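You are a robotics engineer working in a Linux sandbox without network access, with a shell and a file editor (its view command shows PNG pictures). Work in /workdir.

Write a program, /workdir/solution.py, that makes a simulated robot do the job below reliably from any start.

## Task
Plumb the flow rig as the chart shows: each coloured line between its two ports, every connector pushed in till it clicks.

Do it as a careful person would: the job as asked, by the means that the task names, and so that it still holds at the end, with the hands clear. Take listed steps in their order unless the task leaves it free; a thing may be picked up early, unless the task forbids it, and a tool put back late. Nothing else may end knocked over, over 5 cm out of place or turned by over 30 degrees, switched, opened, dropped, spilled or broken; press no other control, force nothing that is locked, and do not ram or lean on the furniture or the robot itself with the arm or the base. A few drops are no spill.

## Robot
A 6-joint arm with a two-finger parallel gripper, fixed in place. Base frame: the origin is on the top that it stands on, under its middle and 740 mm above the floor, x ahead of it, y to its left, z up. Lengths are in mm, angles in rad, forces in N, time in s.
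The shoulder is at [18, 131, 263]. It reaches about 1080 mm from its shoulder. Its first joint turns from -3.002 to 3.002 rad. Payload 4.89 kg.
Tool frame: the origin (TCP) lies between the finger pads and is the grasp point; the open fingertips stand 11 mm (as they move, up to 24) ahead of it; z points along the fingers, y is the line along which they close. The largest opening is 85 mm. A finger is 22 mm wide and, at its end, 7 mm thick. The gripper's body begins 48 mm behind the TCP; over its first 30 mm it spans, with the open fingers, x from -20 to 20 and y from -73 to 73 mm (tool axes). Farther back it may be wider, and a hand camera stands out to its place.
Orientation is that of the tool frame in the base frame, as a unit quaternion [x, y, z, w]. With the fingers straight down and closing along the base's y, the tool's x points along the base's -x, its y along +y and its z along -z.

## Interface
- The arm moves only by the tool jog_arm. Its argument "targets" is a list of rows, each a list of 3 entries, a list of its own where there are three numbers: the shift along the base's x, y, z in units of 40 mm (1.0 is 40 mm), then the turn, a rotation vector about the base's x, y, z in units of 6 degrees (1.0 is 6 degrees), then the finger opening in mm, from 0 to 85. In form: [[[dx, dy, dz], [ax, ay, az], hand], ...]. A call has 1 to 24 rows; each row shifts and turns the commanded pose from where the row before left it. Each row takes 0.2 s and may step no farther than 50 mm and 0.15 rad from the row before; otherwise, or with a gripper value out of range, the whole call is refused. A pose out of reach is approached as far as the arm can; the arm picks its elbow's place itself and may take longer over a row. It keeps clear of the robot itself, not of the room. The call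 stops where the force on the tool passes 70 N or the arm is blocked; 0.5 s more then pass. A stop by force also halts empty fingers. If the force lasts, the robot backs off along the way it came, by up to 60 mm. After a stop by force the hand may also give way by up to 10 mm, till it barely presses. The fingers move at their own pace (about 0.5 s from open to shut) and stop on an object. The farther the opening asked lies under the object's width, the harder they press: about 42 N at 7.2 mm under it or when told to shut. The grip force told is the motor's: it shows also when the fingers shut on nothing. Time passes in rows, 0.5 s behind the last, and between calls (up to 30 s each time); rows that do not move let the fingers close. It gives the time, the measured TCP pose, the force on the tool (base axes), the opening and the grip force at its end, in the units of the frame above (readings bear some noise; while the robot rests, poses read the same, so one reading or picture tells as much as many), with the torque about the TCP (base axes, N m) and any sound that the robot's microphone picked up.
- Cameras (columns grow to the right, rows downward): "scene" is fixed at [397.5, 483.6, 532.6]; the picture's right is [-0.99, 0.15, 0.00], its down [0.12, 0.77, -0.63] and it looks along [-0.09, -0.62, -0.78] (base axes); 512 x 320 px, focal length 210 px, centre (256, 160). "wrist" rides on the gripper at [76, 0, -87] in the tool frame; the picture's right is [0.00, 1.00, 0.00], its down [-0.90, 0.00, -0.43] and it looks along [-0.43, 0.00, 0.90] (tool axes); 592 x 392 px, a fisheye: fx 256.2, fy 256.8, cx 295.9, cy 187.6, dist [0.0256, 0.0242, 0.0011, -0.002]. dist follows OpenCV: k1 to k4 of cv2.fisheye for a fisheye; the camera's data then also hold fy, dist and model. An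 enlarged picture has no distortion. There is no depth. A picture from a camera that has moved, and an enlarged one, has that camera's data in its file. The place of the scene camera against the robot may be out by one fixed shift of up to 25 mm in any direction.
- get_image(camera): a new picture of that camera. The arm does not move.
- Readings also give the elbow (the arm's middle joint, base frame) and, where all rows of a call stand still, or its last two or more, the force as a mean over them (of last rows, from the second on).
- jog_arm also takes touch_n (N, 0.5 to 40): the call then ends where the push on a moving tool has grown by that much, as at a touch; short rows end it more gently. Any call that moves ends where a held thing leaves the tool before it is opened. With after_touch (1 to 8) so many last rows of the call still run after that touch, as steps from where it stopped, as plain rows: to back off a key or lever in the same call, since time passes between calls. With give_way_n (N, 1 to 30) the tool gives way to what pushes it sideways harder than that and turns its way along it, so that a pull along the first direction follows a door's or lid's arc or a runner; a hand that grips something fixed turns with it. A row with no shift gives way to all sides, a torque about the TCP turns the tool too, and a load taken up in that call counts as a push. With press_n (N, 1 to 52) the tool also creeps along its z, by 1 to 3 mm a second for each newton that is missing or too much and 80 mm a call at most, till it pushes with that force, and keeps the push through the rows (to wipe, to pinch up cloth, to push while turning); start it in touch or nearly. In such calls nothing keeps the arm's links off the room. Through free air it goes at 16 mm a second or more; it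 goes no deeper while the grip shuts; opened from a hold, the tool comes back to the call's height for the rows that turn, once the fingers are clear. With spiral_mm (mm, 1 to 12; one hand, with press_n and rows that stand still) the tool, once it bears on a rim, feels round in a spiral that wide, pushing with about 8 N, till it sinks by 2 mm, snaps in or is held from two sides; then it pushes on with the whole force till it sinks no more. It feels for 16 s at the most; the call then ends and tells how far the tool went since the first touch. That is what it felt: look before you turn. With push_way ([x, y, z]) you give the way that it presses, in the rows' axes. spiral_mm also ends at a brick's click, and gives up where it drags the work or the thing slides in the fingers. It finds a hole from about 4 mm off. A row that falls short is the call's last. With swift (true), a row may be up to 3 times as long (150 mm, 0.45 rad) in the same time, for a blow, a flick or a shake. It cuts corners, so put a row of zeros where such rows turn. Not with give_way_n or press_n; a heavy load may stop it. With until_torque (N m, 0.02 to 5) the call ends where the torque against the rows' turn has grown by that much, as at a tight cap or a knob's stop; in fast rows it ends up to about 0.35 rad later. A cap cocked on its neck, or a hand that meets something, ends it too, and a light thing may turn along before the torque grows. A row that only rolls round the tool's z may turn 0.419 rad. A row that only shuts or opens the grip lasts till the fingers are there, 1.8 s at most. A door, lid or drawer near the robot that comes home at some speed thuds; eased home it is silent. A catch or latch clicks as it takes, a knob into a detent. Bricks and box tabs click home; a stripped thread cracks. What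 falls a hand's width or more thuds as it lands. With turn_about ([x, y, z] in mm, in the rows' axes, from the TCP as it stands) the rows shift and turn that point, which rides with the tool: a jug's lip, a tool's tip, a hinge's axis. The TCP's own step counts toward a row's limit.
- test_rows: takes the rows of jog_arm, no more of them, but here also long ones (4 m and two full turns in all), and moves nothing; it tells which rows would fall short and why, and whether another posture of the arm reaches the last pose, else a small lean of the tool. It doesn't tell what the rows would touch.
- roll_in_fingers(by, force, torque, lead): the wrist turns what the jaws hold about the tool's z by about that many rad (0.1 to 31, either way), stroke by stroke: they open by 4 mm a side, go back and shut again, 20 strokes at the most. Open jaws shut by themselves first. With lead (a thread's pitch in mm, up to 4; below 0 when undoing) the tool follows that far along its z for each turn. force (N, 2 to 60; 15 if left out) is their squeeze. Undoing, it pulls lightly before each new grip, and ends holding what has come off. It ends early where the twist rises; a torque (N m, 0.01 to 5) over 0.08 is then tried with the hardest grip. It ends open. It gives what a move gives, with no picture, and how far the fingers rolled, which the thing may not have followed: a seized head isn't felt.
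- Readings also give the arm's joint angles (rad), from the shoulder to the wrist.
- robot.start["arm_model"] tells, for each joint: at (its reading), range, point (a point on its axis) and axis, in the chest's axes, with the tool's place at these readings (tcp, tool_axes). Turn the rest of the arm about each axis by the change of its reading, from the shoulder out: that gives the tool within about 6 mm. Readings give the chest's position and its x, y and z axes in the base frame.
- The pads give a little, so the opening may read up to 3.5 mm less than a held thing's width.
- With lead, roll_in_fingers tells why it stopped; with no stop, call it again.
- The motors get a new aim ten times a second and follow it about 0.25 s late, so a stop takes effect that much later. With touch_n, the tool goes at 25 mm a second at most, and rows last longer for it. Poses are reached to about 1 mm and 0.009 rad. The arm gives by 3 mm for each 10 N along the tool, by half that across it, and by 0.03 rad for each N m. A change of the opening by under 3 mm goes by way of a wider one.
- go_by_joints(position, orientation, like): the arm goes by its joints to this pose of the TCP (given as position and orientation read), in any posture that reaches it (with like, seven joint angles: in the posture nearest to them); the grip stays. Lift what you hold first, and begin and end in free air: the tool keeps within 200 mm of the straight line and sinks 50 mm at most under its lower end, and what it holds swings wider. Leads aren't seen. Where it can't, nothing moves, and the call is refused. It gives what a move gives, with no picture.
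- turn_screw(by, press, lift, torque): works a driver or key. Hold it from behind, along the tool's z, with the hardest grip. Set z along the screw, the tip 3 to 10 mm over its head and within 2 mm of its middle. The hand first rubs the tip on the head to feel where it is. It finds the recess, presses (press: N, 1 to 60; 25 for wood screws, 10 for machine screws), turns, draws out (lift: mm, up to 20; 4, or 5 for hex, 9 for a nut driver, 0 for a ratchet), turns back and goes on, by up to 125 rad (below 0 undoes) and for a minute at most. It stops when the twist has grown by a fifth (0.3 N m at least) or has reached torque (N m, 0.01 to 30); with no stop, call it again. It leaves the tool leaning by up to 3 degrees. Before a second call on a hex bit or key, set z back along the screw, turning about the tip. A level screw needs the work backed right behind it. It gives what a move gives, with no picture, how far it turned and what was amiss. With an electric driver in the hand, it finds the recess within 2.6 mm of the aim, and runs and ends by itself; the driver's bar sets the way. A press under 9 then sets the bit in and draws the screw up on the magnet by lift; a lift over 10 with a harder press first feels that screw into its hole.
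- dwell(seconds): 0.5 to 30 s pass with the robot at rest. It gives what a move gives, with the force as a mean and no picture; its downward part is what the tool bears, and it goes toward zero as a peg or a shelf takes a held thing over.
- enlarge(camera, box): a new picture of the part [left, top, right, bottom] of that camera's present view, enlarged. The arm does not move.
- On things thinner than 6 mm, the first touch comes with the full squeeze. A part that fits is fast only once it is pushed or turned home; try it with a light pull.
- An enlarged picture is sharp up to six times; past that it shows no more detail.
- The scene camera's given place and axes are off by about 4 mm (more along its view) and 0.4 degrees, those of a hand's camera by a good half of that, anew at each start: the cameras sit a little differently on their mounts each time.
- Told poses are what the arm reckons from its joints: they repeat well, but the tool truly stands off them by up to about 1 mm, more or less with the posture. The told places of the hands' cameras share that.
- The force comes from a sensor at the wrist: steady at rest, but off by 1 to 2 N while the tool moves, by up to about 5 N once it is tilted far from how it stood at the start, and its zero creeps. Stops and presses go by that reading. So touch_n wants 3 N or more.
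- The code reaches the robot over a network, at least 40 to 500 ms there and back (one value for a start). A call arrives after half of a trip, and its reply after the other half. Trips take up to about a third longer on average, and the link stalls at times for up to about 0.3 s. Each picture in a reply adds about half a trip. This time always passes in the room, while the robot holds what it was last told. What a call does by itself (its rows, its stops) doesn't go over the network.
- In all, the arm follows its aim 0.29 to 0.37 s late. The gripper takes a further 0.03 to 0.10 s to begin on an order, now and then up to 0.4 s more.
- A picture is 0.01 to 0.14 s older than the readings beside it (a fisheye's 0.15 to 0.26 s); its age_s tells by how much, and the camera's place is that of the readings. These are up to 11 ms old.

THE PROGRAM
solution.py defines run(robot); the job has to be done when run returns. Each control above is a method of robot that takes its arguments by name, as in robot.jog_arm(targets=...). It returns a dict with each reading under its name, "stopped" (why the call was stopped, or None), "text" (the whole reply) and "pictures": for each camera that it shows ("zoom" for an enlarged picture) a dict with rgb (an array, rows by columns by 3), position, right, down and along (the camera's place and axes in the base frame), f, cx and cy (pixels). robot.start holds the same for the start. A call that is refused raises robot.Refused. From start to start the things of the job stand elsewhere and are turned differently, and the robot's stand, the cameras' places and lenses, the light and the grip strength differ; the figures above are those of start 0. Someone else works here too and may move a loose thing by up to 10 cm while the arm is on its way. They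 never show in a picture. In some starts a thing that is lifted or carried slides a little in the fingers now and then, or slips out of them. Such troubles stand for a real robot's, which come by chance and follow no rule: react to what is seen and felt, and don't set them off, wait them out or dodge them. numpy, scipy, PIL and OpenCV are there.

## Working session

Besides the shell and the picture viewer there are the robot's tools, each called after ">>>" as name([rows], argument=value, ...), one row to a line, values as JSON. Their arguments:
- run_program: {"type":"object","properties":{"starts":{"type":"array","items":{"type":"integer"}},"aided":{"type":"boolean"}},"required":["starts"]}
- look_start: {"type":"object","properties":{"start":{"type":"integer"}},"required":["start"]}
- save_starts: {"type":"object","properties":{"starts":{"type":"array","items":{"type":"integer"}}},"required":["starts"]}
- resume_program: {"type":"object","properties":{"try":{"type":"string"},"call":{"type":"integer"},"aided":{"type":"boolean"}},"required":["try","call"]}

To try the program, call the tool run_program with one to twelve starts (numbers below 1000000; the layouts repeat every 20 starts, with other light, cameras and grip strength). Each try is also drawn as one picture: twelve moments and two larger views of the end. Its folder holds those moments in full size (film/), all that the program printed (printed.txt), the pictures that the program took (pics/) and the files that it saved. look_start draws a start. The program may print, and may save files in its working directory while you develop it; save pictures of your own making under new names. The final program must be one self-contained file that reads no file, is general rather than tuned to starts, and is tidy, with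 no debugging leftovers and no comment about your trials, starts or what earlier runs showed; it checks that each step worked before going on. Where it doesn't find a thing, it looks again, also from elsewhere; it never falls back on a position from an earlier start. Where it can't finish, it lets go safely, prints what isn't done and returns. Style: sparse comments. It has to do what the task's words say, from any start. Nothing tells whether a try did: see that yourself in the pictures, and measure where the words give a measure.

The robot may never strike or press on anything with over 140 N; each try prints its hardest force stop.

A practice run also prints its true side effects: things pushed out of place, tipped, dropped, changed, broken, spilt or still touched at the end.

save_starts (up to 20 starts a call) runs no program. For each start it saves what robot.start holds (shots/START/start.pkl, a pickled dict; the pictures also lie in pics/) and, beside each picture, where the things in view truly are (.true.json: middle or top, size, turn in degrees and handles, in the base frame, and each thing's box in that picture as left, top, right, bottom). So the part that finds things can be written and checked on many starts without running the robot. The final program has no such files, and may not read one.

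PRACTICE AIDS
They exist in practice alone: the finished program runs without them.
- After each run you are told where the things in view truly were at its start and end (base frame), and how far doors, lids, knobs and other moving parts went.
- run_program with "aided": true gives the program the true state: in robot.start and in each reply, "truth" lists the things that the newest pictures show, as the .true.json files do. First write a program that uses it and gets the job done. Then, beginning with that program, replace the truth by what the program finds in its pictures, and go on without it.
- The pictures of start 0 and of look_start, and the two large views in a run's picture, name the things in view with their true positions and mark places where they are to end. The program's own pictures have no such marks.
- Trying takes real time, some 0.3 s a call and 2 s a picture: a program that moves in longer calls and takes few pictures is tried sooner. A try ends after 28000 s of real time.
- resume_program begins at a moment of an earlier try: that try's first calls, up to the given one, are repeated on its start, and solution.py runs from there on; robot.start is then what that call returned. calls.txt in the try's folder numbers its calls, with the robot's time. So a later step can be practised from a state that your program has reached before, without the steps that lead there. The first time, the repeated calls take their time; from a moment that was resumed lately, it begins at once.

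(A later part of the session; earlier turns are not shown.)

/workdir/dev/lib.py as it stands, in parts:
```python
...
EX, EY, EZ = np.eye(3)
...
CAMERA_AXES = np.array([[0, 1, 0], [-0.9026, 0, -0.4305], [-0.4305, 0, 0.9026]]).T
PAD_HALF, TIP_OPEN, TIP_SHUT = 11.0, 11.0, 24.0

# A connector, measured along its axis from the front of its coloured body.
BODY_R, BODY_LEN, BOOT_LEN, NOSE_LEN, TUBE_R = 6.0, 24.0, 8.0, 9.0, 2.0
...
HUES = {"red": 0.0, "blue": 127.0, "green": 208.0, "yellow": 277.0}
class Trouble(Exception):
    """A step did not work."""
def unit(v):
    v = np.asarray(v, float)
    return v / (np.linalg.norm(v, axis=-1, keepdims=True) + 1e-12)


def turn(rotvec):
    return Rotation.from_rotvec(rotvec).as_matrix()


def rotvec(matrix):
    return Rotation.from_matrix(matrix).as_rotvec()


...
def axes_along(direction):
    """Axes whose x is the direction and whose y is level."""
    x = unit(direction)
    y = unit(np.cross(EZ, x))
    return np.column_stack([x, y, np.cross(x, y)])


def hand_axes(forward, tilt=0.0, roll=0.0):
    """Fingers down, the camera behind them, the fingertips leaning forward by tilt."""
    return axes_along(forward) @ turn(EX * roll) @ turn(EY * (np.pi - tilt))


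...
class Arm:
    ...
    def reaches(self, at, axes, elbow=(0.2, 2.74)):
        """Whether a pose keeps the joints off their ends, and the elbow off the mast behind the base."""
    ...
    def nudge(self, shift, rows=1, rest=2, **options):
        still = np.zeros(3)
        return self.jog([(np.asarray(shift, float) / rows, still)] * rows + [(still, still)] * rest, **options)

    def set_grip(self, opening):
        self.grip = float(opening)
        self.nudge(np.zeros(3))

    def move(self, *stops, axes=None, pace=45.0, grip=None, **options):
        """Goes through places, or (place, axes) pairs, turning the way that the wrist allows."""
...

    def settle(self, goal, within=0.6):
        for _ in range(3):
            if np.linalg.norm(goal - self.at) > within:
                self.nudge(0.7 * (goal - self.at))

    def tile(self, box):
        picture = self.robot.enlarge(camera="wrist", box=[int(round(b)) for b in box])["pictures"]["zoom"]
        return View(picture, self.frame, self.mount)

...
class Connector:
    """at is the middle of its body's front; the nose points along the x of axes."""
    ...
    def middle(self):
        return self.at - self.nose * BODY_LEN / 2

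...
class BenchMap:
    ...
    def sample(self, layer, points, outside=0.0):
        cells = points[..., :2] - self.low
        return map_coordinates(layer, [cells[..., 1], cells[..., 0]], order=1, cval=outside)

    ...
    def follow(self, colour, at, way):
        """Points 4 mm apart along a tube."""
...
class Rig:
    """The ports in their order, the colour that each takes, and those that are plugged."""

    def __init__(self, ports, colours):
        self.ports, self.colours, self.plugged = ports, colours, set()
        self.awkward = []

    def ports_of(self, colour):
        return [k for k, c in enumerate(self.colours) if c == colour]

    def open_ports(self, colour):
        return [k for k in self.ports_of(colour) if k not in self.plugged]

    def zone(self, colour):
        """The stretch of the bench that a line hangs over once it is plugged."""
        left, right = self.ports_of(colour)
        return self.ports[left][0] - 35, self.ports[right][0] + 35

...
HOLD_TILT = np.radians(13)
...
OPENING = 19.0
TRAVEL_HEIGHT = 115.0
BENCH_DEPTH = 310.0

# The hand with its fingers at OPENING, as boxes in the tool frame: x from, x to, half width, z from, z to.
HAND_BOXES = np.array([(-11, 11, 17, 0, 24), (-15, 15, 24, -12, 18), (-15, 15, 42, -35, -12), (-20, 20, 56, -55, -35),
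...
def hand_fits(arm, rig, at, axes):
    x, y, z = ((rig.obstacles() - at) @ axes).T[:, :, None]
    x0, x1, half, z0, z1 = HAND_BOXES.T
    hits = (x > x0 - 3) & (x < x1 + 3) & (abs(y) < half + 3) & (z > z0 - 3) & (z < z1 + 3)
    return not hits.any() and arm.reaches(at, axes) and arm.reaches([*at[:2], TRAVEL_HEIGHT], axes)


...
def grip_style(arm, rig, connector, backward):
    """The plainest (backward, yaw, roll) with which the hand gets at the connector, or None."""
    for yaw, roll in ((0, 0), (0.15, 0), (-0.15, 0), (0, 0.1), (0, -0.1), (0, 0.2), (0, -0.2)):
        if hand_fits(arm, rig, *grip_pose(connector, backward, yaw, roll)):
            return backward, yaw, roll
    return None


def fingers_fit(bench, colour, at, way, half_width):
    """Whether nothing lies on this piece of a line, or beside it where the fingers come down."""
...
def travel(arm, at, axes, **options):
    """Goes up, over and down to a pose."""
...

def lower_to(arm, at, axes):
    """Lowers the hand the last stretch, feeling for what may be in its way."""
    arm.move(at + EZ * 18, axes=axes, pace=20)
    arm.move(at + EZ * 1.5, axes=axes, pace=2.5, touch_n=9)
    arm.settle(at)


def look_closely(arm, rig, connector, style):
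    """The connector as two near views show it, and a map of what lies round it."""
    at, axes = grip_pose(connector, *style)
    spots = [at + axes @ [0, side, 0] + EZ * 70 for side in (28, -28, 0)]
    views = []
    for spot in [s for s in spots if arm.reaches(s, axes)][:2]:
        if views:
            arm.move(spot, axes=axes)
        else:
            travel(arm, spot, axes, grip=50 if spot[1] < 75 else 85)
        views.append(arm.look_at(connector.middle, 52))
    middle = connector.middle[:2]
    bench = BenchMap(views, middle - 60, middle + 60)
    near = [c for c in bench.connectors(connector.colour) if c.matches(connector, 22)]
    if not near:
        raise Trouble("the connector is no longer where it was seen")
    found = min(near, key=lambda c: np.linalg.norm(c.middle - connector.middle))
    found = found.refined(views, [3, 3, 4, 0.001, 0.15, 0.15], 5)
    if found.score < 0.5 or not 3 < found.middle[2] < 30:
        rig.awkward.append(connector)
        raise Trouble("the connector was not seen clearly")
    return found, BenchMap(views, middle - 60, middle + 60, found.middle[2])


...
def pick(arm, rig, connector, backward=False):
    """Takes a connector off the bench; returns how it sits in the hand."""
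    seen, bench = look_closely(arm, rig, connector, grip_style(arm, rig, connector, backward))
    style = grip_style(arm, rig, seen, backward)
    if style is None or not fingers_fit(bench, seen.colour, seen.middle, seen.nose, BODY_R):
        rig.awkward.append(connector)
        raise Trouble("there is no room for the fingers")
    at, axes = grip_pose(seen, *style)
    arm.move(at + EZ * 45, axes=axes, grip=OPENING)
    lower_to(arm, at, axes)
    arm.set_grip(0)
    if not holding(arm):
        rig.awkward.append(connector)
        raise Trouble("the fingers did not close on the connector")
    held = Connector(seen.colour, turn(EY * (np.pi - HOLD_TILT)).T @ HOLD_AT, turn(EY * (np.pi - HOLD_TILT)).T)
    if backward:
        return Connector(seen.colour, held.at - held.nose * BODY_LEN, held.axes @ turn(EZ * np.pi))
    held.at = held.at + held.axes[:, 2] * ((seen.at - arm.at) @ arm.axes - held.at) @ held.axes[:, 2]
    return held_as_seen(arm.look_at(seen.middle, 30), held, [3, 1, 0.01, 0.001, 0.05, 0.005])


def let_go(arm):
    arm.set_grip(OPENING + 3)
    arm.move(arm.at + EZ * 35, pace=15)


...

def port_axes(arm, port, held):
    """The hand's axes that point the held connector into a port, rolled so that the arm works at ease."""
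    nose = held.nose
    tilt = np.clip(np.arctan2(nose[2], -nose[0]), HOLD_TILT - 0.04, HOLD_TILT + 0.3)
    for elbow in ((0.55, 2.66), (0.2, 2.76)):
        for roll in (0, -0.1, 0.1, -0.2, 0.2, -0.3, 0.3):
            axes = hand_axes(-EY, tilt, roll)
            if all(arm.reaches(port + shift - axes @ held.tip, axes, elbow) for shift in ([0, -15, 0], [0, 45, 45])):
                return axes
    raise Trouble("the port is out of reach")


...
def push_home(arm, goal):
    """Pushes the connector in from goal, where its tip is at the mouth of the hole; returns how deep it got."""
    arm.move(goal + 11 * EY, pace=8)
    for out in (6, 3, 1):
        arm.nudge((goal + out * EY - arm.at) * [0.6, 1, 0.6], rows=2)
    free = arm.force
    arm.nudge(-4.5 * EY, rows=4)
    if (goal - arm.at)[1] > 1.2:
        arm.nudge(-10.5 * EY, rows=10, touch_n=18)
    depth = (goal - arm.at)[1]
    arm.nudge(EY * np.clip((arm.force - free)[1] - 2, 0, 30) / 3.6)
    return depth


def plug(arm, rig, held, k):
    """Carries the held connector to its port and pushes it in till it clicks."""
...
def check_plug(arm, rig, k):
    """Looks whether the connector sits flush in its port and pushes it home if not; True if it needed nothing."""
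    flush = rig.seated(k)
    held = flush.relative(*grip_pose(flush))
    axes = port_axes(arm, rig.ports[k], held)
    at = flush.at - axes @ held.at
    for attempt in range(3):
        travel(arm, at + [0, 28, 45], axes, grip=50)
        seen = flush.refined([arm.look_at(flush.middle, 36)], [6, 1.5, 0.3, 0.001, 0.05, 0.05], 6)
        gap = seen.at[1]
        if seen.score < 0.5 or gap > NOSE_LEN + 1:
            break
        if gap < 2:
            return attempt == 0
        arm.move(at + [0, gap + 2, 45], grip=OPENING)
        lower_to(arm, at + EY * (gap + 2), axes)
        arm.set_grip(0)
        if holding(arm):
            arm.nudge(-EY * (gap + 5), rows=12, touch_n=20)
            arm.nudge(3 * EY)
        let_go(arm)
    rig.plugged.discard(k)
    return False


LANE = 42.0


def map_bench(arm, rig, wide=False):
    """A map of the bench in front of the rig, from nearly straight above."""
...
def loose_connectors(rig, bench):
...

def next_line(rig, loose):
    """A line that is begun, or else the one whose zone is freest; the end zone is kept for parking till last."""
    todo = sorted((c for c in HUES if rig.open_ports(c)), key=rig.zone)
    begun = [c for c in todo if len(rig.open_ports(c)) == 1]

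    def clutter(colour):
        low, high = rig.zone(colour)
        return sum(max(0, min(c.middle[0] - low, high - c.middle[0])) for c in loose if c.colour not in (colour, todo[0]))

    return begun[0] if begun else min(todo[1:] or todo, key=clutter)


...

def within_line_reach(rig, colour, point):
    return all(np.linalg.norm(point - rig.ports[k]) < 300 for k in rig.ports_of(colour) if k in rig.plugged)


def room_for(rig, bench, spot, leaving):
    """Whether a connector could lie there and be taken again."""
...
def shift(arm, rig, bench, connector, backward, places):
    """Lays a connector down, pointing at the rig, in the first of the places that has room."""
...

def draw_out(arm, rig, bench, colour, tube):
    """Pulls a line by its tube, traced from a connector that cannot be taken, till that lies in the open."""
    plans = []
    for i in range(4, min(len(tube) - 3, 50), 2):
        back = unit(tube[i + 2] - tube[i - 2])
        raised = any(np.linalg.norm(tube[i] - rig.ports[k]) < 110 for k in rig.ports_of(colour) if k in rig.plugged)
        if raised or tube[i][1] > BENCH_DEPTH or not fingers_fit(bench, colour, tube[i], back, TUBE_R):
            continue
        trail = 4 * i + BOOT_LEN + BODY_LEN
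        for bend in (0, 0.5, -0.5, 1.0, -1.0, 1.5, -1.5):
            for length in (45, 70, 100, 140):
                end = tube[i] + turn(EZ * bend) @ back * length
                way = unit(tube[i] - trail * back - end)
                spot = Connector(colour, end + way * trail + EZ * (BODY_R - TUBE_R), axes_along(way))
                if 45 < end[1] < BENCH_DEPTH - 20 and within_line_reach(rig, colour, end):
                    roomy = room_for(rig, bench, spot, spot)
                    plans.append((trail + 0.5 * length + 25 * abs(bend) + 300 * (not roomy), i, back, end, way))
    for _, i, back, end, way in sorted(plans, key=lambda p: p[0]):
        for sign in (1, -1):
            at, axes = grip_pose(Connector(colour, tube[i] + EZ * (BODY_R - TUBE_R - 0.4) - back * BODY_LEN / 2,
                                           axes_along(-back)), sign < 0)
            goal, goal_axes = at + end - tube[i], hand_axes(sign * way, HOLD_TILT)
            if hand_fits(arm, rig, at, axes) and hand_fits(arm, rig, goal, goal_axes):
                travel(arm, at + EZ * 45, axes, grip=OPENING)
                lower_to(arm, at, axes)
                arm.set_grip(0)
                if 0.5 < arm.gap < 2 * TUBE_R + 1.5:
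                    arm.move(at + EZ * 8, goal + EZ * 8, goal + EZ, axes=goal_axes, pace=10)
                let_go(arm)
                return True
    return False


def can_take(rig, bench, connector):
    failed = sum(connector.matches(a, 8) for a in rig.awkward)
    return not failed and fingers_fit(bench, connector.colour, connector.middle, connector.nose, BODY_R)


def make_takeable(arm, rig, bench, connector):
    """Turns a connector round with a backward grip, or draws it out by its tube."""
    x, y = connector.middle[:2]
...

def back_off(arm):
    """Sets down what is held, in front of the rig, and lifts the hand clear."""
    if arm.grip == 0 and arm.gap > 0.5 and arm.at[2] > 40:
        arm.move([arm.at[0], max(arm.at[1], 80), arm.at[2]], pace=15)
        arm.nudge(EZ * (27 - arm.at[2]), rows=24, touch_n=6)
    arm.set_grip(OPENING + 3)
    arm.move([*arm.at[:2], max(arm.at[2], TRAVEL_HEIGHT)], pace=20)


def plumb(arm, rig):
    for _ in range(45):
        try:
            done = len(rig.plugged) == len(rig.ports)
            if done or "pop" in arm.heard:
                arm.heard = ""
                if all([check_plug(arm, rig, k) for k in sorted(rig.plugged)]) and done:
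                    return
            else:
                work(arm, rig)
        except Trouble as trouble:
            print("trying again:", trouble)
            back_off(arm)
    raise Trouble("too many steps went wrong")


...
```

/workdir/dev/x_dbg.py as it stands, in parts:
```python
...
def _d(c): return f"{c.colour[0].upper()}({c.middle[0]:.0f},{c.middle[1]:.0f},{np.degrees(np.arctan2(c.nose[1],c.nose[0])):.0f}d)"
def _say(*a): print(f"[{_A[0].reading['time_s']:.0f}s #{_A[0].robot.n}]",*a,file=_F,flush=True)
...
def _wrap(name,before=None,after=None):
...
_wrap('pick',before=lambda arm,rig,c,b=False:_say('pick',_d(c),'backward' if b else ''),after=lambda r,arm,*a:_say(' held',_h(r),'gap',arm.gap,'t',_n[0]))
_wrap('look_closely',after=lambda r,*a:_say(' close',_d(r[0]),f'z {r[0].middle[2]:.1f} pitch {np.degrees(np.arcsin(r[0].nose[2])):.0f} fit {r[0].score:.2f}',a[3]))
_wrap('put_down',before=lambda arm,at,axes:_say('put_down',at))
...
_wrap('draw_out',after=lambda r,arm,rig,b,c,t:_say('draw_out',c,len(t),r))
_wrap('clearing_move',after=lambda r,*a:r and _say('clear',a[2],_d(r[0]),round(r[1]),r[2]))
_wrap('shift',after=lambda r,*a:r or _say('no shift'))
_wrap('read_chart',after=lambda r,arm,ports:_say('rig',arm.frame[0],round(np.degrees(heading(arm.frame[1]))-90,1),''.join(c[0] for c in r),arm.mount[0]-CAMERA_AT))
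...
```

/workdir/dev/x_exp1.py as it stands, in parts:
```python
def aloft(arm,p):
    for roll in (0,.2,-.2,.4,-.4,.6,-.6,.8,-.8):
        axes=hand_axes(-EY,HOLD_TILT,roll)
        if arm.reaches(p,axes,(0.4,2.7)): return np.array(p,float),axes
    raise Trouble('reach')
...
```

>>> run_program(starts=[14,0,3,19,20,9], aided=true)

```text
start 14: the program ran to its end; ended at 146 s after 72 calls; force stops 0; side effects: rig red line a is still touched; picture: runs/018_start14/film.png
truly, at the start (base frame, mm): blue line middle [181.0, 549.0, 3.0]; blue luer connector middle [269.0, 498.0, 6.0], turned -132.0 degrees; blue luer connector middle [240.0, 465.0, 6.0], turned -132.0 degrees; red line middle [63.0, 436.0, 3.0]; red luer connector middle [144.0, 373.0, 6.0], turned -140.0 degrees; red luer connector middle [110.0, 344.0, 6.0], turned -140.0 degrees; yellow line middle [305.0, 693.0, 3.0]; yellow luer connector middle [359.0, 605.0, 6.0], turned -161.0 degrees; yellow luer connector middle [317.0, 591.0, 6.0], turned -161.0 degrees; green line middle [112.0, 495.0, 3.0]; green luer connector middle [197.0, 436.0, 6.0], turned -138.0 degrees; green luer connector middle [164.0, 406.0, 6.0], turned -138.0 degrees; plumbing chart middle [512.0, 300.0, 193.0], turned -137.0 degrees
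truly, at the end (base frame, mm): blue line middle [181.0, 549.0, 3.0]; blue luer connector middle [269.0, 498.0, 6.0], turned -132.0 degrees; blue luer connector middle [240.0, 465.0, 6.0], turned -132.0 degrees; red line middle [257.0, 543.0, 243.0]; red luer connector middle [291.0, 494.0, 389.0], turned -135.0 degrees; red luer connector middle [244.0, 538.0, 63.0], turned 49.0 degrees; yellow line middle [305.0, 693.0, 3.0]; yellow luer connector middle [359.0, 605.0, 6.0], turned -161.0 degrees; yellow luer connector middle [317.0, 591.0, 6.0], turned -161.0 degrees; green line middle [112.0, 495.0, 3.0]; green luer connector middle [197.0, 436.0, 6.0], turned -138.0 degrees; green luer connector middle [164.0, 406.0, 6.0], turned -138.0 degrees; plumbing chart middle [512.0, 300.0, 193.0], turned -137.0 degrees

start 0: the program ran to its end; ended at 194 s after 90 calls; force stops 0; side effects: rig red line a is still touched; picture: runs/018_start0/film.png
truly, at the start (base frame, mm): blue line middle [795.0, 48.0, 4.0]; blue luer connector middle [774.0, -52.0, 6.0], turned 157.0 degrees; blue luer connector middle [733.0, -34.0, 6.0], turned 154.0 degrees; red line middle [509.0, 23.0, 3.0]; red luer connector middle [577.0, -55.0, 6.0], turned -151.0 degrees; red luer connector middle [538.0, -76.0, 6.0], turned -151.0 degrees; yellow line middle [849.0, 24.0, 3.0]; yellow luer connector middle [869.0, -78.0, 6.0], turned 179.0 degrees; yellow luer connector middle [824.0, -76.0, 6.0], turned 176.0 degrees; green line middle [682.0, 53.0, 3.0]; green luer connector middle [670.0, -49.0, 6.0], turned 161.0 degrees; green luer connector middle [628.0, -35.0, 6.0], turned 161.0 degrees
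truly, at the end (base frame, mm): blue line middle [795.0, 48.0, 4.0]; blue luer connector middle [774.0, -52.0, 6.0], turned 157.0 degrees; blue luer connector middle [733.0, -34.0, 6.0], turned 154.0 degrees; red line middle [363.0, -9.0, 11.0]; red luer connector middle [375.0, -108.0, 42.0], turned -179.0 degrees; red luer connector middle [429.0, -63.0, 6.0], turned -114.0 degrees; yellow line middle [849.0, 24.0, 3.0]; yellow luer connector middle [869.0, -78.0, 6.0], turned 179.0 degrees; yellow luer connector middle [824.0, -76.0, 6.0], turned 176.0 degrees; green line middle [685.0, 51.0, 3.0]; green luer connector middle [670.0, -49.0, 6.0], turned 161.0 degrees; green luer connector middle [643.0, -41.0, 6.0], turned 166.0 degrees

start 3: the program ran to its end; ended at 177 s after 76 calls; force stops 0; side effects: rig red line a is still touched; picture: runs/018_start3/film.png
truly, at the start (base frame, mm): blue line middle [816.0, 50.0, 3.0]; blue luer connector middle [865.0, -39.0, 6.0], turned -164.0 degrees; blue luer connector middle [823.0, -52.0, 6.0], turned -164.0 degrees; red line middle [463.0, 10.0, 3.0]; red luer connector middle [514.0, -79.0, 6.0], turned -162.0 degrees; red luer connector middle [472.0, -92.0, 6.0], turned -162.0 degrees; yellow line middle [964.0, 65.0, 3.0]; yellow luer connector middle [964.0, -38.0, 6.0], turned 168.0 degrees; yellow luer connector middle [921.0, -29.0, 6.0], turned 168.0 degrees; green line middle [658.0, 38.0, 3.0]; green luer connector middle [707.0, -53.0, 6.0], turned -164.0 degrees; green luer connector middle [664.0, -65.0, 6.0], turned -164.0 degrees
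truly, at the end (base frame, mm): blue line middle [816.0, 50.0, 3.0]; red line middle [359.0, -8.0, 10.0]; red luer connector middle [375.0, -107.0, 42.0], turned 180.0 degrees; red luer connector middle [421.0, -66.0, 6.0], turned -116.0 degrees; yellow line middle [964.0, 65.0, 3.0]; green line middle [660.0, 39.0, 3.0]; green luer connector middle [665.0, -64.0, 6.0], turned -168.0 degrees

start 19: the program ran to its end; ended at 143 s after 71 calls; force stops 0; side effects: rig red line a is still touched; picture: runs/018_start19/film.png
truly, at the start (base frame, mm): blue line middle [177.0, 582.0, 3.0]; blue luer connector middle [246.0, 507.0, 6.0], turned -150.0 degrees; blue luer connector middle [208.0, 485.0, 6.0], turned -150.0 degrees; red line middle [-67.0, 400.0, 3.0]; red luer connector middle [34.0, 381.0, 6.0], turned -113.0 degrees; red luer connector middle [17.0, 341.0, 6.0], turned -113.0 degrees; yellow line middle [275.0, 727.0, 3.0]; yellow luer connector middle [313.0, 631.0, 6.0], turned -171.0 degrees; yellow luer connector middle [269.0, 624.0, 6.0], turned -171.0 degrees; green line middle [67.0, 489.0, 3.0]; green luer connector middle [135.0, 411.0, 6.0], turned -151.0 degrees; green luer connector middle [96.0, 390.0, 6.0], turned -151.0 degrees
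truly, at the end (base frame, mm): blue line middle [177.0, 582.0, 3.0]; blue luer connector middle [246.0, 507.0, 6.0], turned -150.0 degrees; blue luer connector middle [208.0, 485.0, 6.0], turned -150.0 degrees; red line middle [260.0, 543.0, 244.0]; red luer connector middle [292.0, 492.0, 389.0], turned -135.0 degrees; red luer connector middle [249.0, 540.0, 63.0], turned 46.0 degrees; yellow line middle [275.0, 727.0, 3.0]; yellow luer connector middle [313.0, 631.0, 6.0], turned -171.0 degrees; yellow luer connector middle [269.0, 624.0, 6.0], turned -171.0 degrees; green line middle [67.0, 489.0, 3.0]; green luer connector middle [135.0, 411.0, 6.0], turned -151.0 degrees; green luer connector middle [97.0, 390.0, 6.0], turned -152.0 degrees; plumbing chart middle [444.0, 226.0, 193.0], turned -135.0 degrees

start 20: the program ran to its end; ended at 174 s after 77 calls; force stops 0; side effects: rig red line a is still touched; picture: runs/018_start20/film.png
truly, at the start (base frame, mm): blue line middle [795.0, 48.0, 4.0]; blue luer connector middle [774.0, -52.0, 6.0], turned 157.0 degrees; blue luer connector middle [733.0, -34.0, 6.0], turned 154.0 degrees; red line middle [509.0, 23.0, 3.0]; red luer connector middle [577.0, -55.0, 6.0], turned -151.0 degrees; red luer connector middle [538.0, -76.0, 6.0], turned -151.0 degrees; yellow line middle [849.0, 24.0, 3.0]; yellow luer connector middle [869.0, -78.0, 6.0], turned 179.0 degrees; yellow luer connector middle [824.0, -76.0, 6.0], turned 176.0 degrees; green line middle [682.0, 53.0, 3.0]; green luer connector middle [670.0, -49.0, 6.0], turned 161.0 degrees; green luer connector middle [628.0, -35.0, 6.0], turned 161.0 degrees
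truly, at the end (base frame, mm): blue line middle [795.0, 48.0, 4.0]; red line middle [359.0, -10.0, 11.0]; red luer connector middle [375.0, -107.0, 44.0], turned 180.0 degrees; red luer connector middle [424.0, -66.0, 6.0], turned -115.0 degrees; yellow line middle [849.0, 24.0, 3.0]; green line middle [682.0, 53.0, 3.0]; green luer connector middle [670.0, -49.0, 6.0], turned 161.0 degrees; green luer connector middle [628.0, -35.0, 6.0], turned 161.0 degrees

start 9: the program ran to its end; ended at 146 s after 71 calls; force stops 0; side effects: rig red line a is still touched; picture: runs/018_start9/film.png
truly, at the start (base frame, mm): blue line middle [145.0, 592.0, 3.0]; blue luer connector middle [246.0, 577.0, 6.0], turned -111.0 degrees; blue luer connector middle [231.0, 536.0, 6.0], turned -111.0 degrees; red line middle [61.0, 420.0, 3.0]; red luer connector middle [138.0, 351.0, 6.0], turned -144.0 degrees; red luer connector middle [103.0, 325.0, 6.0], turned -144.0 degrees; yellow line middle [350.0, 728.0, 3.0]; yellow luer connector middle [410.0, 644.0, 6.0], turned -157.0 degrees; yellow luer connector middle [369.0, 627.0, 6.0], turned -157.0 degrees; green line middle [62.0, 563.0, 3.0]; green luer connector middle [159.0, 528.0, 6.0], turned -122.0 degrees; green luer connector middle [136.0, 491.0, 6.0], turned -122.0 degrees; plumbing chart middle [392.0, 192.0, 193.0], turned -133.0 degrees
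truly, at the end (base frame, mm): blue line middle [145.0, 592.0, 3.0]; blue luer connector middle [246.0, 577.0, 6.0], turned -111.0 degrees; blue luer connector middle [231.0, 536.0, 6.0], turned -111.0 degrees; red line middle [270.0, 541.0, 243.0]; red luer connector middle [293.0, 493.0, 390.0], turned -134.0 degrees; red luer connector middle [272.0, 534.0, 63.0], turned 47.0 degrees; yellow line middle [350.0, 728.0, 3.0]; yellow luer connector middle [410.0, 644.0, 6.0], turned -157.0 degrees; yellow luer connector middle [369.0, 627.0, 6.0], turned -157.0 degrees; green line middle [62.0, 563.0, 3.0]; green luer connector middle [159.0, 528.0, 6.0], turned -122.0 degrees; green luer connector middle [136.0, 491.0, 6.0], turned -122.0 degrees; plumbing chart middle [392.0, 192.0, 193.0], turned -133.0 degrees
```

```bash
cd /workdir; for s in 0 3 20 14; do echo == $s; grep -E "hang|port|TROUBLE|after|laid" runs/018_start$s/debug.txt | sed -E 's/hand \[[^]]*\] F \[[^]]*\]//; s/\[[0-9]+s #[0-9]+\] //' | cut -c1-170 | head -24; done
```

```text
== 0
TROUBLE the arm did not get to its goal (stopped in row 11: the held thing left the tool; the commanded pose is now the measured one) [ 98.2  74.7 278.5] ['chest axes: [[
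after  [106.  61.   6.] yaw 175.0 tilt 90 | [64. 61.  6.] yaw 175.0 tilt 90
hang 10 105 170  [ 10.   2. 390.] yaw -180.0 tilt 91 | [ 5. 93. 69.] yaw 10.0 tilt 3
laid  [ 11. 161. 201.] yaw -180.0 tilt 91 | [-42. 108.   6.] yaw -8.0 tilt 90
port  [105.  31.  46.] yaw 180.0 tilt 91 | [-33. 104.   6.] yaw 142.0 tilt 90
hang 90 0 220  [ 90.   1. 387.] yaw 180.0 tilt 92 | [73. 57. 63.] yaw 13.0 tilt 7
laid  [ 89. 209. 149.] yaw 180.0 tilt 92 | [ 53. 108.   6.] yaw 177.0 tilt 90
port  [ 0. 31. 43.] yaw 180.0 tilt 92 | [54. 80.  6.] yaw -110.0 tilt 90
hang 0 145 170  [  0.   1. 388.] yaw 180.0 tilt 92 | [-5. 66. 63.] yaw 13.0 tilt 4
laid  [ -1. 160. 197.] yaw 180.0 tilt 92 | [-9. 89.  6.] yaw 9.0 tilt 88
port  [145.  31.  44.] yaw 180.0 tilt 92 | [ 3. 88.  6.] yaw 149.0 tilt 90
hang 70 0 130  [ 70.   0. 388.] yaw -179.0 tilt 93 | [71. 65. 62.] yaw 16.0 tilt 3
laid  [ 70. 120. 238.] yaw -179.0 tilt 93 | [61. 89. 10.] yaw 62.0 tilt 64
port  [-1. 31. 42.] yaw -179.0 tilt 94 | [62. 82.  6.] yaw -109.0 tilt 90
hang -40 -100 190  [-44.   0. 388.] yaw -179.0 tilt 93 | [-54.  65.  62.] yaw 10.0 tilt 4
laid  [-40. 180. 177.] yaw -179.0 tilt 93 | [-49.  91.   6.] yaw 0.0 tilt 90
port  [-100.   30.   42.] yaw -179.0 tilt 94 | [-46.  75.   6.] yaw -114.0 tilt 90
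== 3
hang 90 0 170  [ 90.   3. 390.] yaw 180.0 tilt 92 | [70. 73. 66.] yaw 9.0 tilt 6
laid  [ 90. 161. 201.] yaw 180.0 tilt 92 | [101. 100.   6.] yaw 15.0 tilt 90
port  [ 1. 32. 45.] yaw -180.0 tilt 92 | [ 95. 104.   6.] yaw -100.0 tilt 90
hang 10 105 170  [ 10.   2. 390.] yaw -180.0 tilt 92 | [ 4. 69. 65.] yaw 8.0 tilt 4
laid  [  9. 161. 199.] yaw -180.0 tilt 92 | [ 3. 95.  6.] yaw 9.0 tilt 89
port  [105.  32.  44.] yaw -180.0 tilt 92 | [ 6. 89.  6.] yaw 157.0 tilt 90
hang 90 0 220  [ 90.   1. 388.] yaw 180.0 tilt 93 | [88. 70. 62.] yaw 10.0 tilt 3
laid  [ 90. 210. 148.] yaw 179.0 tilt 96 | [84. 95.  6.] yaw -177.0 tilt 90
port  [ 0. 31. 42.] yaw 180.0 tilt 96 | [79. 95.  6.] yaw -103.0 tilt 90
hang 0 145 170  [  0.   0. 387.] yaw 179.0 tilt 96 | [ 7. 58. 58.] yaw 7.0 tilt 4
laid  [  0. 161. 197.] yaw 179.0 tilt 96 | [ 3. 86.  6.] yaw 5.0 tilt 90
port  [145.  31.  43.] yaw 179.0 tilt 96 | [13. 85.  6.] yaw 154.0 tilt 90
hang 70 0 130  [ 71.   1. 386.] yaw 179.0 tilt 96 | [69. 68. 58.] yaw 7.0 tilt 3
laid  [ 70. 121. 237.] yaw 180.0 tilt 96 | [44. 59.  9.] yaw 29.0 tilt 74
port  [ 0. 31. 42.] yaw 179.0 tilt 97 | [44. 60.  6.] yaw -129.0 tilt 90
hang -40 -100 190  [-44.   1. 388.] yaw 179.0 tilt 96 | [-48.  49.  58.] yaw 2.0 tilt 6
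laid  [-40. 180. 177.] yaw 179.0 tilt 97 | [-53.  84.   6.] yaw 0.0 tilt 90
port  [-100.   31.   42.] yaw 180.0 tilt 97 | [-54.  72.   6.] yaw -116.0 tilt 90
== 20
hang 90 0 170  [ 90.   2. 390.] yaw -180.0 tilt 93 | [81. 68. 66.] yaw 13.0 tilt 4
laid  [ 90. 161. 200.] yaw -180.0 tilt 93 | [-20. 108.  11.] yaw 96.0 tilt 64
port  [ 0. 31. 45.] yaw -180.0 tilt 93 | [-56.  60.   6.] yaw 176.0 tilt 90
hang 10 105 170  [ 10.   1. 390.] yaw 180.0 tilt 93 | [ 4. 63. 64.] yaw 12.0 tilt 4
laid  [ 10. 161. 200.] yaw -180.0 tilt 92 | [ 3. 96.  6.] yaw 11.0 tilt 88
port  [105.  31.  44.] yaw -180.0 tilt 93 | [ 4. 89.  6.] yaw 154.0 tilt 90
hang 90 0 220  [ 90.   1. 389.] yaw -180.0 tilt 92 | [89. 62. 64.] yaw 12.0 tilt 4
laid  [ 89. 210. 150.] yaw -180.0 tilt 92 | [86. 93.  6.] yaw -176.0 tilt 90
port  [ 0. 32. 45.] yaw 180.0 tilt 92 | [82. 93.  6.] yaw -106.0 tilt 90
hang 0 145 170  [  0.   1. 389.] yaw -180.0 tilt 92 | [-8. 65. 64.] yaw 13.0 tilt 4
laid  [ -1. 161. 200.] yaw 180.0 tilt 92 | [-4. 91.  7.] yaw 14.0 tilt 88
port  [145.  31.  44.] yaw 180.0 tilt 92 | [ 6. 90.  6.] yaw 148.0 tilt 90
hang 70 0 130  [ 71.   1. 389.] yaw 180.0 tilt 92 | [62. 67. 64.] yaw 12.0 tilt 3
laid  [ 69. 120. 240.] yaw -180.0 tilt 91 | [63. 88. 11.] yaw 56.0 tilt 63
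port  [ 0. 31. 44.] yaw -180.0 tilt 92 | [62. 83.  6.] yaw -108.0 tilt 90
hang -40 -100 190  [-44.   1. 389.] yaw -180.0 tilt 91 | [-56.  64.  64.] yaw 7.0 tilt 4
laid  [-40. 180. 180.] yaw -180.0 tilt 91 | [-51.  92.   6.] yaw 0.0 tilt 90
port  [-100.   31.   44.] yaw 180.0 tilt 91 | [-51.  72.   6.] yaw -115.0 tilt 90
== 14
hang 90 0 170  [ 82.1   3.3 391. ] yaw -135.0 tilt 91 | [72.2 86.8 67. ] yaw 37.0 tilt 4
laid  [ 89.2 163.1 200. ] yaw -135.0 tilt 91 | [31.9 83.2 11. ] yaw 157.0 tilt 63
port  [ 0.1 33.  44. ] yaw -135.0 tilt 91 | [-35.3  52.8   6. ] yaw -127.0 tilt 90
hang 10 105 170  [ -4.2   3.3 396. ] yaw -135.0 tilt 91 | [-20.4  98.8  71. ] yaw 19.0 tilt 6
laid  [  9.3 162.4 199. ] yaw -135.0 tilt 91 | [-92.6 108.7   6. ] yaw 11.0 tilt 90
port  [104.7  33.   45. ] yaw -135.0 tilt 91 | [-82.  103.7   6. ] yaw 177.0 tilt 90
hang 90 0 220  [ 82.8   2.6 391. ] yaw -135.0 tilt 92 | [71.5 71.9 64. ] yaw 36.0 tilt 3
laid  [ 89.9 213.3 149. ] yaw -135.0 tilt 91 | [71.5 96.   6. ] yaw 42.0 tilt 90
port  [-0.6 32.3 45. ] yaw -135.0 tilt 91 | [68.  89.6  6. ] yaw -60.0 tilt 90
hang 0 145 170  [-14.1   3.3 395. ] yaw -135.0 tilt 91 | [-33.2  70.5  68. ] yaw 23.0 tilt 4
laid  [ -0.6 162.4 199. ] yaw -135.0 tilt 92 | [-31.7  93.1   6. ] yaw 35.0 tilt 90
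port  [144.3  31.6  44. ] yaw -135.0 tilt 92 | [-19.   91.7   6. ] yaw -172.0 tilt 90
hang 70 0 130  [ 62.3   3.3 391. ] yaw -135.0 tilt 92 | [55.2 71.2 63. ] yaw 36.0 tilt 3
laid  [ 68.7 122.8 239. ] yaw -135.0 tilt 92 | [53.8 92.4 10. ] yaw 75.0 tilt 71
port  [ 0.1 33.  44. ] yaw -135.0 tilt 92 | [53.1 77.6  6. ] yaw -68.0 tilt 90
TROUBLE reach [330.4  40.5 409.8] ["joints allow a turn about the tool's z of: [1.222, -4.712]", 'chest position: [-0.1, -0.1, 263.0]', 'chest axes: [[1.0, 0.0, 0.0], [0.
after  [330.3  33.7 389. ] yaw -135.0 tilt 92 | [323.2 104.4  63. ] yaw 49.0 tilt 4
```

```bash
cd /workdir && python3 - <<'E'
import re
p='src/d_hand.py'; s=open(p).read()
s=s.replace('''TRAVEL_HEIGHT = 115.0
BENCH_DEPTH = 310.0
''','''TRAVEL_HEIGHT = 115.0
HANG_HEIGHT = 410.0
BENCH_DEPTH = 310.0
''')
old=s[s.index('def lower_to'):s.index('def look_closely')]
s=s.replace(old,'''def lower_to(arm, at, axes):
    """Feels for the bench with the open fingers, then lifts their tips off it: they reach farther as they shut."""
    arm.move(at + EZ * 16, axes=axes, pace=20)
    free = arm.force
    arm.nudge(at - EZ * 2.5 - arm.at, rows=9, touch_n=5)
    if arm.at[2] > at[2] + 4:
        raise Trouble("something lies under the fingers")
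    arm.nudge(EZ * (1.3 + np.clip((arm.force - free)[2], 0, 15) / STIFFNESS))


''')
s=s.replace('''        rig.awkward.append(connector)
''','')
s=s.replace('''    seen, bench = look_closely(arm, rig, connector, grip_style(arm, rig, connector, backward))
''','''    rig.missed.append(connector.middle)
    seen, bench = look_closely(arm, connector, grip_style(arm, rig, connector, backward))
''')
s=s.replace('def look_closely(arm, rig, connector, style)','def look_closely(arm, connector, style)')
s=s.replace('''        raise Trouble("the fingers did not close on the connector")
''','''        raise Trouble("the fingers did not close on the connector")
    rig.missed.pop()
''')
s=s.replace('''    """The ports in their order, the colour that each takes, and those that are plugged."""

    def __init__(self, ports, colours):
        self.ports, self.colours, self.plugged = ports, colours, set()
        self.awkward = []
''','''    """The ports in their order, the colour that each takes, those that are plugged, and where a grip has failed."""

    def __init__(self, ports, colours):
        self.ports, self.colours, self.plugged, self.missed = ports, colours, set(), []

    def missed_at(self, point):
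        return any(np.linalg.norm(point - m) < 10 for m in self.missed)
''')
s=s.replace('''        arm.move(at + [0, gap + 2, 45], grip=OPENING)
        lower_to(arm, at + EY * (gap + 2), axes)
''','''        arm.move(at + [0, gap + 2, 45], grip=OPENING)
        arm.move(at + [0, gap + 2, 0], pace=5, touch_n=6)
''')
s=s.replace("0, 30) / 3.6)","0, 30) / STIFFNESS)")
s=s.replace('''def port_axes(''','''def aloft(arm, *place):
    """A pose at a high place; near the robot and far from it, the hand has to roll to get there."""
    for roll in (0, 0.2, -0.2, 0.4, -0.4, 0.6, -0.6, 0.8, -0.8):
        axes = hand_axes(-EY, HOLD_TILT, roll)
        if arm.reaches(place, axes, (0.4, 2.7)):
            return np.array(place, float), axes
    return None


def laying_path(arm, tail, head):
    """Poses that set a hanging line's free end down at x = tail and keep the tube taut as it is laid."""
    path = [aloft(arm, tail, y, z) for y, z in ((10, HANG_HEIGHT), (10, 378), (105, 340), (185, 265), (205, 205))]
    path.append(aloft(arm, (tail + head) / 2, 185, TRAVEL_HEIGHT + 30))
    return None if None in path else path


def lay_out(arm, path):
    """Lifts the held line clear of the others, glides over without setting it swinging, and lays it down."""
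    rises = ([aloft(arm, x, 70, z) for z in (230, 335, 350, 365, 380, HANG_HEIGHT)]
             for x in np.linspace(arm.at[0], path[0][0][0], 12))
    rise = next((r for r in rises if None not in r), [aloft(arm, path[0][0][0], 70, 230) or path[0]])
    arm.move(np.array([*arm.at[:2], TRAVEL_HEIGHT]), *rise, pace=30)
    at, axes, (goal, goal_axes) = arm.at, arm.axes, path[0]
    shares = np.linspace(0, 1, 21)[1:]
    arm.move(*[(at + (goal - at) * s, turn(rotvec(goal_axes @ axes.T) * s) @ axes)
               for s in shares - np.sin(2 * np.pi * shares) / (2 * np.pi)], pace=49)
    arm.move(*path[1:], pace=20)


def port_axes(''')
open(p,'w').write(s)

p='src/a_geo.py'; s=open(p).read()
s=s.replace("PAD_HALF, TIP_OPEN, TIP_SHUT = 11.0, 11.0, 24.0\n","TIP_OPEN = 11.0\nSTIFFNESS = 3.5  # N per mm that the arm gives\n")
old=s[s.index('    def settle('):s.index('    def tile(')]
s=s.replace(old,'')
open(p,'w').write(s)

p='src/e_job.py'; s=open(p).read()
s=s.replace("LANE = 42.0\n","LANE = 55.0\nSLACK_SPAN = 270.0  # ends farther apart than this drag each other about\n")
a=s.index('def next_line'); b=s.index('def within_line_reach')
s=s[:a]+'''def in_the_way(rig, loose, colour):
    """The ends of each other line that lies in or across a line's zone."""
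    low, high = rig.zone(colour)
    lines = [[c for c in loose if c.colour == other] for other in HUES if other != colour]
    return [ends for ends in lines if any(c.middle[0] > low + 20 for c in ends) and any(c.middle[0] < high - 20 for c in ends)]


def lines_to_do(rig, loose):
    """A line that is begun comes first, then those whose zone is free, from the left."""
    return sorted((c for c in HUES if rig.open_ports(c)),
                  key=lambda c: (len(rig.open_ports(c)), bool(in_the_way(rig, loose, c)), rig.zone(c)))


'''+s[b:]
a=s.index('def draw_out'); 
s=s[:a]+'''def draw_out(arm, rig, bench, colour, tube):
    """Pulls a line by its tube, traced from a connector that cannot be taken, till that lies in the open."""
    plans = []
    for i in range(4, min(len(tube) - 3, 50), 2):
        back = unit(tube[i + 2] - tube[i - 2])
        raised = any(np.linalg.norm(tube[i] - rig.ports[k]) < 120 for k in rig.ports_of(colour) if k in rig.plugged)
        if raised or tube[i][1] > BENCH_DEPTH or rig.missed_at(tube[i]) or not fingers_fit(bench, colour, tube[i], back, TUBE_R):
            continue
        trail = 4 * i + BOOT_LEN + BODY_LEN
        for bend in (0, 0.5, -0.5, 1.0, -1.0, 1.5, -1.5):
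            for length in (45, 70, 100, 140):
                end = tube[i] + turn(EZ * bend) @ back * length
                way = unit(tube[i] - trail * back - end)
                spot = Connector(colour, end + way * trail + EZ * (BODY_R - TUBE_R), axes_along(way))
                if 45 < end[1] < BENCH_DEPTH - 20 and within_line_reach(rig, colour, end):
                    roomy = room_for(rig, bench, spot, spot) and not rig.missed_at(spot.middle)
                    plans.append((trail + 0.5 * length + 25 * abs(bend) + 300 * (not roomy), i, back, end, way))
    for _, i, back, end, way in sorted(plans, key=lambda p: p[0]):
        for sign, tilt in ((1, 0.0), (1, HOLD_TILT), (-1, 0.0), (-1, HOLD_TILT)):
            axes, goal_axes = hand_axes(-sign * back, tilt), hand_axes(sign * way, tilt)
            at, goal = (p * [1, 1, 0] - a @ [11 * np.sign(tilt), 0, 23.5] for p, a in ((tube[i], axes), (end, goal_axes)))
            if hand_fits(arm, rig, at, axes) and hand_fits(arm, rig, goal, goal_axes):
                rig.missed.append(tube[i])
                travel(arm, at + EZ * 45, axes, grip=OPENING)
                lower_to(arm, at, axes)
                arm.set_grip(0)
                if 0.5 < arm.gap < 2 * TUBE_R + 1.5:
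                    arm.move(at + EZ * 8, (goal + EZ * 8, goal_axes), goal + EZ * 3, pace=10)
                let_go(arm)
                return True
    return False


def can_take(arm, rig, bench, connector, backward=False):
    return (not rig.missed_at(connector.middle) and grip_style(arm, rig, connector, backward)
            and fingers_fit(bench, connector.colour, connector.middle, connector.nose, BODY_R))


def make_takeable(arm, rig, bench, connector):
    """Turns a connector round with a backward grip, or draws it out by its tube."""
    x, y = connector.middle[:2]
    places = sorted(((x + dx, y + dy) for dx in range(-150, 151, 15) for dy in range(-150, 151, 15)),
                    key=lambda p: np.hypot(p[0] - x, p[1] - y))
    if can_take(arm, rig, bench, connector, True) and shift(arm, rig, bench, connector, True, places):
        return True
    tail = connector.at - connector.nose * (BODY_LEN + BOOT_LEN)
    return draw_out(arm, rig, bench, connector.colour, bench.follow(connector.colour, tail, -connector.nose))


def clear_zone(arm, rig, bench, loose, colour):
    """Shifts one end of another line out of a line's zone: beside the rig from the first zone, else onward."""
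    side = -1 if 0 in rig.ports_of(colour) else 1
    edge = rig.zone(colour)[side > 0]
    for ends in in_the_way(rig, loose, colour):
        lanes = [(c, edge + side * (10 + LANE * n)) for n, c in enumerate(sorted(ends, key=lambda c: side * c.middle[0]))]
        for connector, lane in reversed(lanes):
            places = [(lane + side * step, y) for step in (0, 12, 24, -10) for y in (105, 85, 125, 145, 65)]
            if (side * (lane - connector.middle[0]) > 20 and can_take(arm, rig, bench, connector)
                    and shift(arm, rig, bench, connector, False, places)):
                return True
    return False


def stays_put(arm, rig, bench, loose, tail, k, side):
    """Whether one end of a line can be left lying while the other goes to port k."""
    span = side * (tail.middle[0] - rig.ports[k][0])
    others = [c.middle for c in loose if c.colour != tail.colour] + [rig.ports[j] for j in rig.plugged]
    return (50 < span < SLACK_SPAN and not any(0 < side * (p[0] - rig.ports[k][0]) < span for p in others)
            and can_take(arm, rig, bench, tail))


def begin_line(arm, rig, bench, loose, colour):
    """Plugs a line's first end so that the other is left in the open, laying the line out anew if need be."""
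    ends = [c for c in loose if c.colour == colour]
    room = cv2.distanceTransform((bench.others[colour] < 0.5).astype(np.uint8), cv2.DIST_L2, 5)
    plans = []
    for head in (c for c in ends if can_take(arm, rig, bench, c)):
        for k, side in zip(rig.ports_of(colour), (1, -1)):
            tails = [c for c in ends if c is not head and side * (c.middle[0] - head.middle[0]) > 0]
            if tails and stays_put(arm, rig, bench, loose, tails[0], k, side):
                plug(arm, rig, pick(arm, rig, head), k)
                return True
            for span in range(70, 150, 10):
                x = rig.ports[k][0] + side * span
                clear = bench.sample(room, np.array([(x, y) for y in (75, 100, 125)])).min()
                plans.append((0.1 * abs(span - 95) - min(clear, 45) - 10 * len(tails), head, k, x))
    for _, head, k, x in sorted(plans, key=lambda p: p[0]):
        path = laying_path(arm, x, rig.ports[k][0])
        if path:
            held = pick(arm, rig, head)
            lay_out(arm, path)
            plug(arm, rig, held, k)
            return True
    return False


def advance(arm, rig, bench, loose, colour):
    """Does the next thing that brings a line on, if there is one."""
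    ends, ports = [c for c in loose if c.colour == colour], rig.open_ports(colour)
    if len(ports) == 2:
        if clear_zone(arm, rig, bench, loose, colour) or begin_line(arm, rig, bench, loose, colour):
            return True
    elif not ends:
        port = next(rig.ports[k] for k in rig.ports_of(colour) if k in rig.plugged)
        return draw_out(arm, rig, bench, colour, bench.follow(colour, port + 45 * EY, EY)[::-1])
    elif can_take(arm, rig, bench, ends[0]):
        plug(arm, rig, pick(arm, rig, ends[0]), ports[0])
        return True
    return any(make_takeable(arm, rig, bench, c) for c in ends)


def work(arm, rig):
    for wide in (False, True):
        bench = map_bench(arm, rig, wide)
        loose = loose_connectors(rig, bench)
        if any(advance(arm, rig, bench, loose, c) for c in lines_to_do(rig, loose)[:None if wide else 1]):
            return
    rig.missed.clear()
    raise Trouble("no loose end can be taken")


'''+s[s.index('def back_off'):]
s=s.replace("except Trouble as trouble:\n            print(\"trying","except (Trouble, arm.robot.Refused) as trouble:\n            print(\"trying")
open(p,'w').write(s)

p='dev/x_dbg.py'; s=open(p).read()
s=s.replace("_wrap('clearing_move',after=lambda r,*a:r and _say('clear',a[2],_d(r[0]),round(r[1]),r[2]))\n","_wrap('lay_out',before=lambda arm,path:_say('lay_out',path[0][0]))\n_wrap('lower_to',after=lambda r,arm,at,axes:_say(' low',arm.at-at,arm.force))\n")
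s=s.replace("fit {r[0].score:.2f}',a[3])","fit {r[0].score:.2f}',a[2])")
open(p,'w').write(s)
E
grep -n "PAD_HALF\|TIP_SHUT\|awkward\|settle" src/*.py; dev/mk.sh dev/x_log.py dev/x_dbg.py; python3 -m pyflakes dev/lib.py 2>&1 | head
```

```text
python3.13: No module named pyflakes
```

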